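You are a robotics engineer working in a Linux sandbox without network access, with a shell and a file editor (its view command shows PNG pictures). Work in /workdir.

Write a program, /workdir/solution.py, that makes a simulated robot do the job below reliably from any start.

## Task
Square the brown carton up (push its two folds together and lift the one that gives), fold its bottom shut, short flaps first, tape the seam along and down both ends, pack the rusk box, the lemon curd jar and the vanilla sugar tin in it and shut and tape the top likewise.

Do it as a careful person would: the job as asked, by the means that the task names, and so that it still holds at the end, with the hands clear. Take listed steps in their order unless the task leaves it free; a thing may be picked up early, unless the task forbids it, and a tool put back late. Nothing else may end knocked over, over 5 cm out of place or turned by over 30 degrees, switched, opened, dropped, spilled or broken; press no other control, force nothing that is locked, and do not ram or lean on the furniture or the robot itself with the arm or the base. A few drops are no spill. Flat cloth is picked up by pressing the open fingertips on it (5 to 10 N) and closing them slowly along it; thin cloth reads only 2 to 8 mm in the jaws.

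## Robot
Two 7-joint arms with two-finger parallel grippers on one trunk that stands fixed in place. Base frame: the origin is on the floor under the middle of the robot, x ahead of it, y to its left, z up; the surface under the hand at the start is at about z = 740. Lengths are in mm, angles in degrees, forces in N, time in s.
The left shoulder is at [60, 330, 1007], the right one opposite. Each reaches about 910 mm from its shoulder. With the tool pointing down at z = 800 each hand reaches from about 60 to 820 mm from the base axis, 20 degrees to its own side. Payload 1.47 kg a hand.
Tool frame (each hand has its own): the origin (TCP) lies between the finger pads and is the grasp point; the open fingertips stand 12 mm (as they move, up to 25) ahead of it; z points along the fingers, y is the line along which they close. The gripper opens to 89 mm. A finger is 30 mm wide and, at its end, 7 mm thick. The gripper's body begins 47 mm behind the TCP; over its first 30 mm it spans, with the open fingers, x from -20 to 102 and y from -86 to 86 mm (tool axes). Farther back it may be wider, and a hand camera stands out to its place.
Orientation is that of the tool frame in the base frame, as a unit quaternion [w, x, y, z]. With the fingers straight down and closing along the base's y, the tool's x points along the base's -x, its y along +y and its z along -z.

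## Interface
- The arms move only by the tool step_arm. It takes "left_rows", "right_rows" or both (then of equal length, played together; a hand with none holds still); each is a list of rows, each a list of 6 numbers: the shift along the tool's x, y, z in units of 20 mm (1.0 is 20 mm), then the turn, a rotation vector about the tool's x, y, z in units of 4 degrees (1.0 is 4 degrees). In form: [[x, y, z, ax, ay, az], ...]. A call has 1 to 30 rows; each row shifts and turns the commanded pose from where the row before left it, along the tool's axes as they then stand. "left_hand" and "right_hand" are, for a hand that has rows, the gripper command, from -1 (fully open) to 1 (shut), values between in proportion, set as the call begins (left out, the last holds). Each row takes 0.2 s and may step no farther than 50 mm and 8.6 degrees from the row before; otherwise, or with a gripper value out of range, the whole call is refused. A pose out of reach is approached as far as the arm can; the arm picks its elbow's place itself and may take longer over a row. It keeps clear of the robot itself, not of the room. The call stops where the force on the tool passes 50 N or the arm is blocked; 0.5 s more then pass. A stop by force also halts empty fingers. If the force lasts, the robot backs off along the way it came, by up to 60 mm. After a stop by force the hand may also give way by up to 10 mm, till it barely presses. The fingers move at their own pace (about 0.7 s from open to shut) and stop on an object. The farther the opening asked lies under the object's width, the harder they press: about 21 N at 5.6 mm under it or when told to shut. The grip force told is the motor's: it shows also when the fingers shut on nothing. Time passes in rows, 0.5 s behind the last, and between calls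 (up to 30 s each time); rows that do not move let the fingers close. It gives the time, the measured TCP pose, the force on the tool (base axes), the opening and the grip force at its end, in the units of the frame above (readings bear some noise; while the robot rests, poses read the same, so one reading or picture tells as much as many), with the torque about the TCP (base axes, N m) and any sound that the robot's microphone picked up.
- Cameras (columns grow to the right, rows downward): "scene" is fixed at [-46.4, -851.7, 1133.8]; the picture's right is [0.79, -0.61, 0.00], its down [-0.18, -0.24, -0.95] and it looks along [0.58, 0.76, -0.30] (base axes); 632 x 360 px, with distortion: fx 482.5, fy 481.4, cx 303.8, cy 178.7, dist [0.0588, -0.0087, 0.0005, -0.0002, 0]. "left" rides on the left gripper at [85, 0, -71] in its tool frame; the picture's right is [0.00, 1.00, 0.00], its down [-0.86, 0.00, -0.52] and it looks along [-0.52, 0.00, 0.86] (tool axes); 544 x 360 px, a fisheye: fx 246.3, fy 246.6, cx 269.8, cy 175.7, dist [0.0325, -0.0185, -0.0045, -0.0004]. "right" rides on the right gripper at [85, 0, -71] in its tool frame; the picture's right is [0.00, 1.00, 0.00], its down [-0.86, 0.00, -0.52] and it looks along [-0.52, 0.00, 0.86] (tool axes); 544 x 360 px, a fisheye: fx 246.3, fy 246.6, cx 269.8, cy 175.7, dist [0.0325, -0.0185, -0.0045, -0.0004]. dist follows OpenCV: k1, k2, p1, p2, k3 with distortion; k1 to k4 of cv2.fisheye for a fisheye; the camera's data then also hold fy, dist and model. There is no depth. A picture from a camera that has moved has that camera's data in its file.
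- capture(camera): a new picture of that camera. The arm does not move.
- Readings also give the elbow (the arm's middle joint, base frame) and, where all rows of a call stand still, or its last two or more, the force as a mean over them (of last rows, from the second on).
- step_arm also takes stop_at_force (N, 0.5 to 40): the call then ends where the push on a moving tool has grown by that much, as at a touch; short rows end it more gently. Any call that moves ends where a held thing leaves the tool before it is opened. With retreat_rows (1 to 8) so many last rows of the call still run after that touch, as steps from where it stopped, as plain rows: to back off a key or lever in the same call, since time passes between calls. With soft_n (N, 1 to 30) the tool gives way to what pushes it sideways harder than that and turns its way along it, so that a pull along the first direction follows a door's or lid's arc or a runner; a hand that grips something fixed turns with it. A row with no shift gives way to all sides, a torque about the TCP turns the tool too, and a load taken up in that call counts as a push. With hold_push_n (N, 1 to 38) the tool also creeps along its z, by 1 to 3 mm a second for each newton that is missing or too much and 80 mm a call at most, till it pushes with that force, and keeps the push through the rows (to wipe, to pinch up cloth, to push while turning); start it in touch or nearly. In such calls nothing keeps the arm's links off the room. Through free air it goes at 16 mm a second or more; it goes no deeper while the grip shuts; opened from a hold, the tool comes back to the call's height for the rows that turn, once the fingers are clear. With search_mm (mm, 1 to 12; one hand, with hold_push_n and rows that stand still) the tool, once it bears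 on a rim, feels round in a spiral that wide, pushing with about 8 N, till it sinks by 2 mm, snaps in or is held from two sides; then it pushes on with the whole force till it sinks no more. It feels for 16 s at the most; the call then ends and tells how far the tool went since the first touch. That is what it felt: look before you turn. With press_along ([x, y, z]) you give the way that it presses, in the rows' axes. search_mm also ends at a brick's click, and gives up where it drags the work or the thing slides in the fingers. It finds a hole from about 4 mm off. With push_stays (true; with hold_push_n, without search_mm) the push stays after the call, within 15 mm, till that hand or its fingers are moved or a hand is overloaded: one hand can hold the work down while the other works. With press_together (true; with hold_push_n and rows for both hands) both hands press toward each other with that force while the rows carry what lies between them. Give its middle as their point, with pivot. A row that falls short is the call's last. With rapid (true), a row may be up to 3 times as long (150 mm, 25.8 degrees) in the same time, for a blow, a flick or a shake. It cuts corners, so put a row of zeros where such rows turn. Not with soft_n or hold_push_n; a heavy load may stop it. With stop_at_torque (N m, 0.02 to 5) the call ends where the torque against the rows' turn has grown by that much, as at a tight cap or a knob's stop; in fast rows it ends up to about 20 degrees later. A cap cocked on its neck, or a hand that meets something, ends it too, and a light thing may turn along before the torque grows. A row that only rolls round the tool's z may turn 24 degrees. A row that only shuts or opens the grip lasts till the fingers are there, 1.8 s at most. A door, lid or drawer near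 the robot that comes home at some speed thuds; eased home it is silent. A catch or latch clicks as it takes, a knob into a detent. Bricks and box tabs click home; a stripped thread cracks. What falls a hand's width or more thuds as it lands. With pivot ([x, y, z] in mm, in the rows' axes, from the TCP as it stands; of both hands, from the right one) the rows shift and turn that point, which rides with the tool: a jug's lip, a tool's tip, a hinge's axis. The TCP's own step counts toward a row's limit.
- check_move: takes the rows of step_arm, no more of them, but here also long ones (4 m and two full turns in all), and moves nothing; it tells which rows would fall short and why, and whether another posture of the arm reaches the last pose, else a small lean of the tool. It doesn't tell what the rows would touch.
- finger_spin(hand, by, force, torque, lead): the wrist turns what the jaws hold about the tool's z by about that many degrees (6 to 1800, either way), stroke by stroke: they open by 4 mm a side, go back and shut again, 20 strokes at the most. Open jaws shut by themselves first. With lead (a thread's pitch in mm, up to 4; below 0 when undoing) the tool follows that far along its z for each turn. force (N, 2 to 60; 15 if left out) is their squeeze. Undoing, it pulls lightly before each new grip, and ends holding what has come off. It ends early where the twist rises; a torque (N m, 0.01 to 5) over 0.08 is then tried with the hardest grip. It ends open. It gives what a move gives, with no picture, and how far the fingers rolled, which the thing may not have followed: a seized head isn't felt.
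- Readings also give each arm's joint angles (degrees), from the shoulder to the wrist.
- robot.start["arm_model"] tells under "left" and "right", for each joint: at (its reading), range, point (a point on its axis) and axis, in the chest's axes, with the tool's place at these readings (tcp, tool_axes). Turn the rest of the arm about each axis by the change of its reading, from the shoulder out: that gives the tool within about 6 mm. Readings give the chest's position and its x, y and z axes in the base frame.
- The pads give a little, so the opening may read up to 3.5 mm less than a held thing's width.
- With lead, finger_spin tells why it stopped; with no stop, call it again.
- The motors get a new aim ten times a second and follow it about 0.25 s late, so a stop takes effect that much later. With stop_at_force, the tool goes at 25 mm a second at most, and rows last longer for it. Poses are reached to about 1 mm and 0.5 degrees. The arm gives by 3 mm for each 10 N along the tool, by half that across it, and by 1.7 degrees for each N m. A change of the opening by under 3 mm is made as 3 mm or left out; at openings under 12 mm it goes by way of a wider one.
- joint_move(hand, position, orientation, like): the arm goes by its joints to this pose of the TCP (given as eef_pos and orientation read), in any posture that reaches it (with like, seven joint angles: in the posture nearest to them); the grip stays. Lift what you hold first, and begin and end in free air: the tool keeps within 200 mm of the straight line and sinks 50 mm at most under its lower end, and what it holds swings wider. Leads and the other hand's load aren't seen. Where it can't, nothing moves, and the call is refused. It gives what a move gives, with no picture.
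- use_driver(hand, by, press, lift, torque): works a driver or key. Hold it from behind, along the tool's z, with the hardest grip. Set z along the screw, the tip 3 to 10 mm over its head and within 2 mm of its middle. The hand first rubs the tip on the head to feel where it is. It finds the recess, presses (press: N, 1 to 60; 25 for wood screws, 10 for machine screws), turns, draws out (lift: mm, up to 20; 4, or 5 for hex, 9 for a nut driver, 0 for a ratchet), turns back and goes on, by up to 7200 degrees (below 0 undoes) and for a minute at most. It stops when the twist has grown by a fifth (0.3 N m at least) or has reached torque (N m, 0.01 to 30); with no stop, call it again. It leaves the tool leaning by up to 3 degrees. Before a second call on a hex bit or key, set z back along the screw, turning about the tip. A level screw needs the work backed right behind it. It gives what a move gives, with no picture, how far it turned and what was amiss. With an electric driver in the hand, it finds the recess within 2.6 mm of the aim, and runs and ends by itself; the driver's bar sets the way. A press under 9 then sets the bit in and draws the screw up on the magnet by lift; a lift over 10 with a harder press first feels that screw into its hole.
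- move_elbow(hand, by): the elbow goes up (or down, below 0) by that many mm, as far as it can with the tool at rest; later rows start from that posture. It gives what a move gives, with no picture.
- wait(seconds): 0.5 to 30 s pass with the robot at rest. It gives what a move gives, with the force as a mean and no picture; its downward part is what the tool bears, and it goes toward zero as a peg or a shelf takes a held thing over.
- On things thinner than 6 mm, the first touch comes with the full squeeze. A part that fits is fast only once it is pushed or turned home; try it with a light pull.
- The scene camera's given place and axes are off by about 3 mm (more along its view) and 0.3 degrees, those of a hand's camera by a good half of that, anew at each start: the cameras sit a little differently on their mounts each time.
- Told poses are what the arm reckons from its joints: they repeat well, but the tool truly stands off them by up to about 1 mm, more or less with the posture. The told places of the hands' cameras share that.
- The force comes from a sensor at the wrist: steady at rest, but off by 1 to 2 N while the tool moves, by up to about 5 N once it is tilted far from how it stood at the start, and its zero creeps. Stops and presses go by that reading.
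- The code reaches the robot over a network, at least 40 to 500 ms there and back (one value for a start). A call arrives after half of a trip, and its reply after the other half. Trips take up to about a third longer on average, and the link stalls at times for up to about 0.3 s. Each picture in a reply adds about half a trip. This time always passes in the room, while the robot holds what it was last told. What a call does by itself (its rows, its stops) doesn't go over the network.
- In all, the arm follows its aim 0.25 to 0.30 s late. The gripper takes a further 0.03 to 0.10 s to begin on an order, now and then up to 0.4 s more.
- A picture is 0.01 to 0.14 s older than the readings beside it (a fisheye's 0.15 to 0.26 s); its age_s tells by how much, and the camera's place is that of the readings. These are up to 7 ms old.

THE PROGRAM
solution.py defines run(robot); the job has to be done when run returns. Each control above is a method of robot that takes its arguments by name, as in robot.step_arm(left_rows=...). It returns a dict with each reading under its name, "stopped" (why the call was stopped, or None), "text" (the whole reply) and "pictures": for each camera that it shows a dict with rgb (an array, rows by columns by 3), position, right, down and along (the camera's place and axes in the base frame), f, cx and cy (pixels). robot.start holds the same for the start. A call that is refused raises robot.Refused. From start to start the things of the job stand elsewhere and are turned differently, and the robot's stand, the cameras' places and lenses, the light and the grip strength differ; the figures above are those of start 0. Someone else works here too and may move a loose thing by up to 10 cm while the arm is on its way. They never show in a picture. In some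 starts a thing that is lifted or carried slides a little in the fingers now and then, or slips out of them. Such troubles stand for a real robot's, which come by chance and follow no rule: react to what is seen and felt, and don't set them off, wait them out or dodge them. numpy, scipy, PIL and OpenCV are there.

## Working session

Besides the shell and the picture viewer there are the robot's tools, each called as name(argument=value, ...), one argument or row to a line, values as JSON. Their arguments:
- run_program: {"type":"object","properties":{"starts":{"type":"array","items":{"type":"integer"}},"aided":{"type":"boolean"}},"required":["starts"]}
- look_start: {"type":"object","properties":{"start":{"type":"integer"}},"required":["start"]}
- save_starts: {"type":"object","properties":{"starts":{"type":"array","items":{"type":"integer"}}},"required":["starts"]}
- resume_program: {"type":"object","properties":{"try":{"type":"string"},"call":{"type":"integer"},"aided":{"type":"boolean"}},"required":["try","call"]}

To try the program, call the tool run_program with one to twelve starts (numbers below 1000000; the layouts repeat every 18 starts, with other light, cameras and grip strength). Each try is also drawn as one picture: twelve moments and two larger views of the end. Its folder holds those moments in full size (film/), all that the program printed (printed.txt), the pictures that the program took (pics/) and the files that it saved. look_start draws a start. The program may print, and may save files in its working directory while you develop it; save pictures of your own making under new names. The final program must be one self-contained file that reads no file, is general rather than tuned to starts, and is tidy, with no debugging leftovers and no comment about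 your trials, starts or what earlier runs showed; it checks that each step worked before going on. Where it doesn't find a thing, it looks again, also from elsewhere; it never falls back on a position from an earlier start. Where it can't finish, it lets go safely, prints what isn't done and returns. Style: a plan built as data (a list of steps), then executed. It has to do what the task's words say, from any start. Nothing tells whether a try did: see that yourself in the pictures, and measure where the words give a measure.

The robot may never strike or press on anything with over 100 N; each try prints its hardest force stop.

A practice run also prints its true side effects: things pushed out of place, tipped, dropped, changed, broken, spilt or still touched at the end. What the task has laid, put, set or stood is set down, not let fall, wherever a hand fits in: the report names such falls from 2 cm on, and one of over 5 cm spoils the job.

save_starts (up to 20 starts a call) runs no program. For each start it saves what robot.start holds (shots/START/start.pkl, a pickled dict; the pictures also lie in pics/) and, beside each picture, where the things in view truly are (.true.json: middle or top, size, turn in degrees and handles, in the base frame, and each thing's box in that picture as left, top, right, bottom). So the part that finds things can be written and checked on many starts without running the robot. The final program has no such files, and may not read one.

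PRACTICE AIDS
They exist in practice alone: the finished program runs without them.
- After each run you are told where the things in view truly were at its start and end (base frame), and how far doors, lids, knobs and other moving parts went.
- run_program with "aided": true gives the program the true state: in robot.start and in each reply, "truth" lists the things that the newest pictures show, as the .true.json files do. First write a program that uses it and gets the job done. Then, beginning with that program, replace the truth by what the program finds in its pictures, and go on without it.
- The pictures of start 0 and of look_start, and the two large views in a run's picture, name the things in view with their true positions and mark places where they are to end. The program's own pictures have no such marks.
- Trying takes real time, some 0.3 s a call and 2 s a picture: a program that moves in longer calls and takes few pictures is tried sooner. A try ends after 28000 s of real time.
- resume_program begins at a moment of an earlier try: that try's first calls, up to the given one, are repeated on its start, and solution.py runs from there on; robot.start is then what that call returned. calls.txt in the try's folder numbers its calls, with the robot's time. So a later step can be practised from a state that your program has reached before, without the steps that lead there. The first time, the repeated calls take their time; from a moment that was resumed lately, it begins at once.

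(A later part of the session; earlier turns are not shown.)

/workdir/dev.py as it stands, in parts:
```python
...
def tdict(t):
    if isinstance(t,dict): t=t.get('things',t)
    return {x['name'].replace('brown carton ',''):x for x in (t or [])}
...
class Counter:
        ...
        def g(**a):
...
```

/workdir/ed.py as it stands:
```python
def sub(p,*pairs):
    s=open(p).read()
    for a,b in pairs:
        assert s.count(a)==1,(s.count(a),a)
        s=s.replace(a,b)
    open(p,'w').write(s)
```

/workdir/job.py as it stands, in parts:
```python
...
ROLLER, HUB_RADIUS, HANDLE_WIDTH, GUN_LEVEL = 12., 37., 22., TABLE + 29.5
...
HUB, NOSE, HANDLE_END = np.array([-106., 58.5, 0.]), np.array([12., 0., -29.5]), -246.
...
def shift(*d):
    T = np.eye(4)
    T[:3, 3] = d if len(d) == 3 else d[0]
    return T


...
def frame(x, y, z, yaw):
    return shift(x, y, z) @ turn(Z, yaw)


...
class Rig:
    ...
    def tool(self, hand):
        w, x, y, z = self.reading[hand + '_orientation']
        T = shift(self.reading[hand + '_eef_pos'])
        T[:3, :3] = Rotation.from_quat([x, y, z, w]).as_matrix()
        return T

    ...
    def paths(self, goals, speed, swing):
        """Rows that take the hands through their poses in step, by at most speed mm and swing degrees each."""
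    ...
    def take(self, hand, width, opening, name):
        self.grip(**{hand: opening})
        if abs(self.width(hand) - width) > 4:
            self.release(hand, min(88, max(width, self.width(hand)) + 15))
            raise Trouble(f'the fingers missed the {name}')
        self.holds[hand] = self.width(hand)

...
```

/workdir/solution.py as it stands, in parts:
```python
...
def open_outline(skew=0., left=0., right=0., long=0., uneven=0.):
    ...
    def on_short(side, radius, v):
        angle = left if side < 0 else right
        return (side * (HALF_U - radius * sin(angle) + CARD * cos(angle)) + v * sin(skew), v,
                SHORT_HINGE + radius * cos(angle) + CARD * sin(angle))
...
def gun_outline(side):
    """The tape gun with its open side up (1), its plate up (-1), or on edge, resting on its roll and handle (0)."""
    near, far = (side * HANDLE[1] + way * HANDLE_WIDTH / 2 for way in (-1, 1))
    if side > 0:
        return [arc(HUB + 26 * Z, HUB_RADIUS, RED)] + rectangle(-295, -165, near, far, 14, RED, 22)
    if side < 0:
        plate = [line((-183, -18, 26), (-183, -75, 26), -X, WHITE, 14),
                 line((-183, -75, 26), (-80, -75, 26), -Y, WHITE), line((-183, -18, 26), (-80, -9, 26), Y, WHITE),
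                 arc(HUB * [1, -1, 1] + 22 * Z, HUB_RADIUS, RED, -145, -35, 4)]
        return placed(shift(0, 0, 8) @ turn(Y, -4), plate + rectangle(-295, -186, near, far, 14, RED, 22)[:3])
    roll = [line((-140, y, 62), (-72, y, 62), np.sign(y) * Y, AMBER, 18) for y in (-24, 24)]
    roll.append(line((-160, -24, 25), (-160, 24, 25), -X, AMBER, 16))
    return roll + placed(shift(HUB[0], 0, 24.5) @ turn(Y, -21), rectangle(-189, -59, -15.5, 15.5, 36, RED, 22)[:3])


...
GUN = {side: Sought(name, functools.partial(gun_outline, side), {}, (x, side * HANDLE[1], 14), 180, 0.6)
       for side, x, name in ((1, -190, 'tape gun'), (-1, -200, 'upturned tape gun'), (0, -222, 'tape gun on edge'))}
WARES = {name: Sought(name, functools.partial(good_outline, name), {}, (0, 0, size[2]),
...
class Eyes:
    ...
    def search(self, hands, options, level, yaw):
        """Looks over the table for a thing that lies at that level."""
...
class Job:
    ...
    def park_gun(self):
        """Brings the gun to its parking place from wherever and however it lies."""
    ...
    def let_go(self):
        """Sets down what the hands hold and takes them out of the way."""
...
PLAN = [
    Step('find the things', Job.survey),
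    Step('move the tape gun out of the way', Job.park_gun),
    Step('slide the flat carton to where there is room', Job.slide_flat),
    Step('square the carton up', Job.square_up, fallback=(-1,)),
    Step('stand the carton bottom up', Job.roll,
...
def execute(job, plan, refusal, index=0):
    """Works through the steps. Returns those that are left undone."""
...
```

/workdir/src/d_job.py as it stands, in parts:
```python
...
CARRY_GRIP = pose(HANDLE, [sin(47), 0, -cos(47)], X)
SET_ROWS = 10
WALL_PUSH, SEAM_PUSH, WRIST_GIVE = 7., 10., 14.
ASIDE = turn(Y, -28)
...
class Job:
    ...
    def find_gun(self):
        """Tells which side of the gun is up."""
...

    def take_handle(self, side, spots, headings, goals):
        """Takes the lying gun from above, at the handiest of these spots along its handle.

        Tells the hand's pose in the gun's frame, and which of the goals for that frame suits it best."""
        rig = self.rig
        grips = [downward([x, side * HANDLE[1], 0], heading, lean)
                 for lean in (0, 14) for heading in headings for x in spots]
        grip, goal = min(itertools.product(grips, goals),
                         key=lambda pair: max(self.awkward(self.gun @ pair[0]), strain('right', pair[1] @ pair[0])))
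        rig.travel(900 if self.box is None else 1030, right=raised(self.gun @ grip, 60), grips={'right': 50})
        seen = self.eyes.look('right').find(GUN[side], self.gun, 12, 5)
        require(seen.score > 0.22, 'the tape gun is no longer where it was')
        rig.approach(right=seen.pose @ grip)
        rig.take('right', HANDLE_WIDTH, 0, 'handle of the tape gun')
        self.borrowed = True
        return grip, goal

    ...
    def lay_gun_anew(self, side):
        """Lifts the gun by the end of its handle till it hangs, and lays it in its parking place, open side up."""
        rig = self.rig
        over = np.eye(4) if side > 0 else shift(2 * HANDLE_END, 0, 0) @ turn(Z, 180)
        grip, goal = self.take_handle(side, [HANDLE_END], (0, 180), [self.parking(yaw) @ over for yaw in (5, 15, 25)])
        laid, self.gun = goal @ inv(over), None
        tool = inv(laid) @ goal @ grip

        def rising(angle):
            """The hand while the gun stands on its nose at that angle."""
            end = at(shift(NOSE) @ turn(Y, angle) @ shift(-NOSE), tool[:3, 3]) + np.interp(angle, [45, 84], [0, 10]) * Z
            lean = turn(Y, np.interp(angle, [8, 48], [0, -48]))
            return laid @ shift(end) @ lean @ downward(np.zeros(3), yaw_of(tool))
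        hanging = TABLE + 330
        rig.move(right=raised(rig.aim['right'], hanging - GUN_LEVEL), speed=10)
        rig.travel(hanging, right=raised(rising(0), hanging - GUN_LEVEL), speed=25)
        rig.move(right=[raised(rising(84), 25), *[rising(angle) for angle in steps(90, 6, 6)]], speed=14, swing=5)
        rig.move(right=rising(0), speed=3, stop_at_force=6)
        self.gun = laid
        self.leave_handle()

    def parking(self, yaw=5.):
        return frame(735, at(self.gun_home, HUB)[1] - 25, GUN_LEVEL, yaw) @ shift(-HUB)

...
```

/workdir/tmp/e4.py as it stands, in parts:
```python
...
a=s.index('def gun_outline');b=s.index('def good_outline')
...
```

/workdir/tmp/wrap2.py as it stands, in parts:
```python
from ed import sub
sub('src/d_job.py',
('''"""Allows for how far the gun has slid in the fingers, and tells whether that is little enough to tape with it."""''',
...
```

```bash
cd /workdir
python - <<'E'
from ed import sub
sub('src/d_job.py',
("def take_handle(self, side, spots, headings, goals):","def take_handle(self, side, spots, headings, goals, opening=0.):"),
("rig.take('right', HANDLE_WIDTH, 0, 'handle of the tape gun')\n        self.borrowed = True","rig.take('right', HANDLE_WIDTH, opening, 'handle of the tape gun')\n        self.borrowed = True"),
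("""        grip, goal = self.take_handle(side, [HANDLE_END], (0, 180), [self.parking(yaw) @ over for yaw in (5, 15, 25)])
""","""        goals = [self.parking(yaw) @ over for yaw in (5, 15, 25)]
        grip, goal = self.take_handle(side, [HANDLE_END], (0, 180), goals, LOOSE_HOLD)
"""),
("SET_ROWS = 10\n","LOOSE_HOLD = HANDLE_WIDTH - 5\nSET_ROWS = 10\n"))
E
./build.sh; cmp job.py keep/job_076.py
cat > tmp/fliptest.py <<'E'
import sys; sys.path.insert(0,'/workdir')
from dev import *
def run(robot):
    job=J.Job(robot)
    job.box=frame(436,-187,866,-104);job.gun_home=frame(462,-427,GUN_LEVEL,17)@shift(141.5,-50.5,0);job.borrowed=True
    job.gun=job.parking()
    rig=job.rig
    def show(tag):
        T=tdict(robot.capture(camera='scene').get('truth'));g=T.get('red tape gun',{})
        r=rig.reading;h='right'
        print(tag,f"{np.array(r[h+'_eef_pos']).round()} F{np.array(r[h+'_force'])} M{[round(x,2) for x in r[h+'_ft_torque']]} w{r[h+'_width']:.1f} f{r[h+'_finger_force']} z{(rig.tool(h)[:3,2]*100).round()}",'|',g.get('centre'),g.get('yaw'),g.get('tilt'),(r['stopped'] or '')[:30])
    side=job.find_gun()
    play=rig.play
    def slow(paths,grips,**o):
        p=paths['right'];k=0
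        if not rig.holds or o: 
            r=play(paths,grips,**o);show('  ');return r
        while k<len(p):
            play({'right':p[k:k+10]},grips);k+=10;show(f'{k}/{len(p)}')
        return False
    rig.play=slow
    job.lay_gun_anew(side)
    show('end')
E
cp tmp/fliptest.py solution.py
```

```text
job.py keep/job_076.py differ: byte 33859, line 710
```

resume_program(
  try="076_start2004",
  call=170,
  aided=true,
)

```text
start 2004: the program ran to its end; ended at 452 s after 46 calls; force stops 0; side effects: none; picture: runs/079_start2004/film.png
truly, at the start (base frame, mm): brown carton middle [435.0, -2.0, 742.0], turned -81.0 degrees; rusk box middle [429.0, 245.0, 770.0], turned 96.0 degrees; brown carton inside top [391.0, -9.0, 818.0], turned -81.0 degrees; lemon curd jar middle [519.0, 239.0, 772.0], turned 93.0 degrees; vanilla sugar tin middle [608.0, 263.0, 770.0], turned 93.0 degrees; brown carton back wall middle [458.0, -150.0, 751.0], turned to 178.0 degrees (shut 90.0, open 0.0); brown carton left wall middle [430.0, 33.0, 748.0], turned to 2.0 degrees (shut 90.0, open 0.0); brown carton back top flap middle [546.0, -137.0, 751.0], turned to 0.0 degrees (shut 90.0, open 0.0); brown carton front top flap middle [523.0, 12.0, 742.0], turned to 0.0 degrees (shut 90.0, open 0.0); brown carton left top flap middle [514.0, 46.0, 748.0], turned to 0.0 degrees (shut 90.0, open 0.0); brown carton back bottom flap middle [370.0, -163.0, 751.0], turned to 0.0 degrees (shut 90.0, open 0.0); brown carton front bottom flap middle [347.0, -15.0, 742.0], turned to 0.0 degrees (shut 90.0, open 0.0); brown carton left bottom flap middle [346.0, 20.0, 748.0], turned to 0.0 degrees (shut 90.0, open 0.0); gift board middle [519.0, 249.0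, 745.0], turned 93.0 degrees; carton leaflet middle [819.0, 148.0, 873.0], turned -103.0 degrees; red tape gun middle [462.0, -427.0, 769.0], turned 17.0 degrees
truly, at the end (base frame, mm): brown carton middle [361.0, -168.0, 866.0], turned -104.0 degrees; rusk box middle [429.0, 245.0, 770.0], turned 96.0 degrees; lemon curd jar middle [519.0, 239.0, 772.0], turned 93.0 degrees; vanilla sugar tin middle [608.0, 263.0, 770.0], turned 93.0 degrees; red tape gun middle [707.0, -456.0, 769.0], turned 25.0 degrees; checked napkin middle [575.0, -694.0, 758.0], its own corners [[612.0, -661.0, 741.0], [671.0, -752.0, 741.0], [587.0, -791.0, 741.0], [445.0, -585.0, 741.0]], 28% lying open; brown carton right wall middle [410.0, -295.0, 866.0], turned to 90.1 degrees (shut 90.0, open 0.0); brown carton right top flap middle [409.0, -295.0, 782.0], turned to -0.0 degrees (shut 90.0, open 0.0); brown carton back wall middle [511.0, -204.0, 866.0], turned to 89.9 degrees (shut 90.0, open 0.0); brown carton right bottom flap middle [418.0, -258.0, 915.0], turned to 87.3 degrees (shut 90.0, open 0.0); brown carton back top flap middle [510.0, -204.0, 778.0], turned to 1.2 degrees (shut 90.0, open 0.0); brown carton back bottom flap middle [481.0, -197.0, 941.0], turned to 51.5 degrees (shut 90.0, open 0.0); gift board middle [519.0, 249.0, 745.0], turned 93.0 degrees; brown carton front bottom flap middle [391.0, -176.0, 940.0], turned to 52.6 degrees (shut 90.0, open 0.0); brown carton left bottom flap middle [453.0, -115.0, 914.0], turned to 88.1 degrees (shut 90.0, open 0.0); brown carton front top flap middle [362.0, -169.0, 778.0], turned to 1.1 degrees (shut 90.0, open 0.0)
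truly, parts that move: brown carton back wall turns from 90 (shut) to 0 (open) degrees: 178 at the start, 89.9 to 178 on the way, 89.9 at the end; brown carton left wall turns from 90 (shut) to 0 (open) degrees: 2 at the start, 2 to 90.1 on the way, 90.1 at the end; brown carton back top flap turns from 90 (shut) to 0 (open) degrees: 0 at the start, 0 to 1.2 on the way, 1.2 at the end; brown carton front top flap turns from 90 (shut) to 0 (open) degrees: 0 at the start, 0 to 1.1 on the way, 1.1 at the end; brown carton left top flap turns from 90 (shut) to 0 (open) degrees: 0 at the start, 0 to 0 on the way, 0 at the end; brown carton back bottom flap turns from 90 (shut) to 0 (open) degrees: 0 at the start, 0 to 51.5 on the way, 51.5 at the end; brown carton front bottom flap turns from 90 (shut) to 0 (open) degrees: 0 at the start, 0 to 52.6 on the way, 52.6 at the end; brown carton left bottom flap turns from 90 (shut) to 0 (open) degrees: 0 at the start, 0 to 88.1 on the way, 88.1 at the end
   [ 595. -410. 1031.] F[ 0.4 -0.3  0.3] M[0.06, 0.05, 0.0] w49.6 f0.1 z[  -0.    0. -100.] | [700.0, -424.0, 767.0] 5.0 176 
   [ 596. -410.  831.] F[ 0.  -0.4 -0.3] M[0.06, 0.0, 0.0] w49.6 f0.2 z[  -0.    1. -100.] | [700.0, -424.0, 767.0] 5.0 176 
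   [ 595. -412.  770.] F[ 0.  -0.6 -0.2] M[0.1, -0.01, 0.0] w49.6 f0.1 z[   0.   -0. -100.] | [700.0, -424.0, 767.0] 5.0 176 
   [ 595. -412.  770.] F[-0.1 -0.4 -0.5] M[0.05, -0.01, -0.02] w22.0 f16.3 z[   0.   -0. -100.] | [699.0, -422.0, 767.0] 5.0 176 
10/31 [ 595. -412.  867.] F[-0.3 -0.5 -3.1] M[0.18, 0.26, 0.01] w22.0 f16.6 z[   1.    0. -100.] | [697.0, -422.0, 818.0] 5.0 158 
20/31 [ 594. -412.  964.] F[-0.8 -0.4 -2.4] M[0.13, 0.16, -0.01] w22.0 f16.0 z[   1.    0. -100.] | [672.0, -423.0, 871.0] 5.0 130 
30/31 [ 594. -411. 1061.] F[ 0.1 -0.6 -4.4] M[0.16, 0.21, -0.01] w22.0 f16.3 z[   1.   -0. -100.] | [639.0, -425.0, 946.0] 6.0 108 
40/31 [ 594. -412. 1070.] F[-0.1 -0.4 -5. ] M[0.11, 0.2, 0.0] w22.0 f16.7 z[   1.   -0. -100.] | [639.0, -425.0, 955.0] 6.0 108 
10/25 [ 603. -450. 1071.] F[ 0.7 -0.8 -4.4] M[0.35, 0.15, -0.01] w22.0 f16.7 z[   1.   -0. -100.] | [615.0, -496.0, 956.0] -52.0 107 
20/25 [ 613. -494. 1071.] F[-0.1 -0.3 -4.3] M[0.21, -0.21, 0.0] w22.0 f16.2 z[   1.   -1. -100.] | [577.0, -523.0, 956.0] -118.0 107 
30/25 [ 618. -516. 1071.] F[ 0.  -0.4 -4.4] M[0.08, -0.23, 0.0] w22.0 f16.5 z[   0.   -0. -100.] | [573.0, -520.0, 956.0] -152.0 107 
10/48 [ 743. -458. 1052.] F[-0.2 -0.6 -4.7] M[0.0, -0.03, 0.03] w22.0 f15.9 z[ 38.  18. -91.] | [745.0, -440.0, 929.0] 20.0 82 
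20/48 [ 854. -406. 1022.] F[ 0.3 -0.6 -4. ] M[-0.12, 0.16, 0.05] w22.0 f16.7 z[ 68.  31. -67.] | [896.0, -370.0, 912.0] 24.0 62 
30/48 [ 746. -456.  978.] F[-0.7 -0.7  2. ] M[-0.14, -0.47, -0.04] w22.0 f17.4 z[ 69.  31. -66.] | [800.0, -416.0, 874.0] 23.0 54 
40/48 [ 662. -495.  895.] F[-0.8 -0.6 -0.6] M[-0.02, -0.41, -0.01] w22.0 f16.4 z[ 42.  19. -89.] | [743.0, -442.0, 826.0] 24.0 24 
50/48 [ 622. -514.  798.] F[ 0.2 -1.   0.2] M[0.29, -0.26, -0.05] w22.0 f16.3 z[   1.    0. -100.] | [708.0, -456.0, 769.0] 25.0 0 
   [ 622. -514.  798.] F[-0.2 -0.6 -1.2] M[0.1, 0.01, -0.01] w22.0 f16.5 z[   0.   -0. -100.] | [707.0, -456.0, 769.0] 25.0 0 stopped in row 3 (right hand):
   [ 622. -514.  867.] F[ 0.2 -0.4 -1.1] M[0.07, 0.02, 0.02] w44.8 f0.1 z[   0.   -0. -100.] | [707.0, -456.0, 769.0] 25.0 0 
end [ 622. -514.  867.] F[ 0.2 -0.4 -1.1] M[0.07, 0.02, 0.02] w44.8 f0.1 z[   0.   -0. -100.] | [707.0, -456.0, 769.0] 25.0 0
```

```bash
cd /workdir && cp keep/job_076.py solution.py && cat runs/079_start2004/printed.txt | cut -c1-200
```

```text
   [ 595. -410. 1031.] F[ 0.4 -0.3  0.3] M[0.06, 0.05, 0.0] w49.6 f0.1 z[  -0.    0. -100.] | [700.0, -424.0, 767.0] 5.0 176 
   [ 596. -410.  831.] F[ 0.  -0.4 -0.3] M[0.06, 0.0, 0.0] w49.6 f0.2 z[  -0.    1. -100.] | [700.0, -424.0, 767.0] 5.0 176 
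   [ 595. -412.  770.] F[ 0.  -0.6 -0.2] M[0.1, -0.01, 0.0] w49.6 f0.1 z[   0.   -0. -100.] | [700.0, -424.0, 767.0] 5.0 176 
   [ 595. -412.  770.] F[-0.1 -0.4 -0.5] M[0.05, -0.01, -0.02] w22.0 f16.3 z[   0.   -0. -100.] | [699.0, -422.0, 767.0] 5.0 176 
10/31 [ 595. -412.  867.] F[-0.3 -0.5 -3.1] M[0.18, 0.26, 0.01] w22.0 f16.6 z[   1.    0. -100.] | [697.0, -422.0, 818.0] 5.0 158 
20/31 [ 594. -412.  964.] F[-0.8 -0.4 -2.4] M[0.13, 0.16, -0.01] w22.0 f16.0 z[   1.    0. -100.] | [672.0, -423.0, 871.0] 5.0 130 
30/31 [ 594. -411. 1061.] F[ 0.1 -0.6 -4.4] M[0.16, 0.21, -0.01] w22.0 f16.3 z[   1.   -0. -100.] | [639.0, -425.0, 946.0] 6.0 108 
40/31 [ 594. -412. 1070.] F[-0.1 -0.4 -5. ] M[0.11, 0.2, 0.0] w22.0 f16.7 z[   1.   -0. -100.] | [639.0, -425.0, 955.0] 6.0 108 
10/25 [ 603. -450. 1071.] F[ 0.7 -0.8 -4.4] M[0.35, 0.15, -0.01] w22.0 f16.7 z[   1.   -0. -100.] | [615.0, -496.0, 956.0] -52.0 107 
20/25 [ 613. -494. 1071.] F[-0.1 -0.3 -4.3] M[0.21, -0.21, 0.0] w22.0 f16.2 z[   1.   -1. -100.] | [577.0, -523.0, 956.0] -118.0 107 
30/25 [ 618. -516. 1071.] F[ 0.  -0.4 -4.4] M[0.08, -0.23, 0.0] w22.0 f16.5 z[   0.   -0. -100.] | [573.0, -520.0, 956.0] -152.0 107 
10/48 [ 743. -458. 1052.] F[-0.2 -0.6 -4.7] M[0.0, -0.03, 0.03] w22.0 f15.9 z[ 38.  18. -91.] | [745.0, -440.0, 929.0] 20.0 82 
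20/48 [ 854. -406. 1022.] F[ 0.3 -0.6 -4. ] M[-0.12, 0.16, 0.05] w22.0 f16.7 z[ 68.  31. -67.] | [896.0, -370.0, 912.0] 24.0 62 
30/48 [ 746. -456.  978.] F[-0.7 -0.7  2. ] M[-0.14, -0.47, -0.04] w22.0 f17.4 z[ 69.  31. -66.] | [800.0, -416.0, 874.0] 23.0 54 
40/48 [ 662. -495.  895.] F[-0.8 -0.6 -0.6] M[-0.02, -0.41, -0.01] w22.0 f16.4 z[ 42.  19. -89.] | [743.0, -442.0, 826.0] 24.0 24 
50/48 [ 622. -514.  798.] F[ 0.2 -1.   0.2] M[0.29, -0.26, -0.05] w22.0 f16.3 z[   1.    0. -100.] | [708.0, -456.0, 769.0] 25.0 0 
   [ 622. -514.  798.] F[-0.2 -0.6 -1.2] M[0.1, 0.01, -0.01] w22.0 f16.5 z[   0.   -0. -100.] | [707.0, -456.0, 769.0] 25.0 0 stopped in row 3 (right hand):
   [ 622. -514.  867.] F[ 0.2 -0.4 -1.1] M[0.07, 0.02, 0.02] w44.8 f0.1 z[   0.   -0. -100.] | [707.0, -456.0, 769.0] 25.0 0 
end [ 622. -514.  867.] F[ 0.2 -0.4 -1.1] M[0.07, 0.02, 0.02] w44.8 f0.1 z[   0.   -0. -100.] | [707.0, -456.0, 769.0] 25.0 0 
```

```bash
cd /workdir
cat > tmp/fliptest2.py <<'E'
import sys; sys.path.insert(0,'/workdir')
from dev import *
import inspect,textwrap
ns=dict(J.__dict__);exec(textwrap.dedent(inspect.getsource(J.Job.lay_gun_anew)).replace('side > 0','side < 0'),ns)
def run(robot):
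    job=J.Job(robot);rig=job.rig
    take=rig.take
    def logged(*a):
        take(*a);print(f" grip{a[2]:.0f}:{rig.reading['right_finger_force']}",end='')
    rig.take=logged
    def show(tag):
        T=tdict(robot.capture(camera='scene').get('truth'));g=T.get('red tape gun',{})
        print(' |',tag,g.get('centre'),g.get('yaw'),g.get('tilt'))
    job.gun=job.eyes.search(['right'],[GUN[1]],GUN_LEVEL,0).pose
    job.park_gun();show('parked')
    try: job.find_gun();ns['lay_gun_anew'](job,1)
    except Trouble as e: print('TROUBLE',e);job.let_go()
    show('upturned');job.parked=False;job.gun=job.parking()
    print('undone',len(J.execute(job,[J.PLAN[1]],robot.Refused)),end='');show('righted')
E
cp tmp/fliptest2.py solution.py
```

```text
(no output)
```

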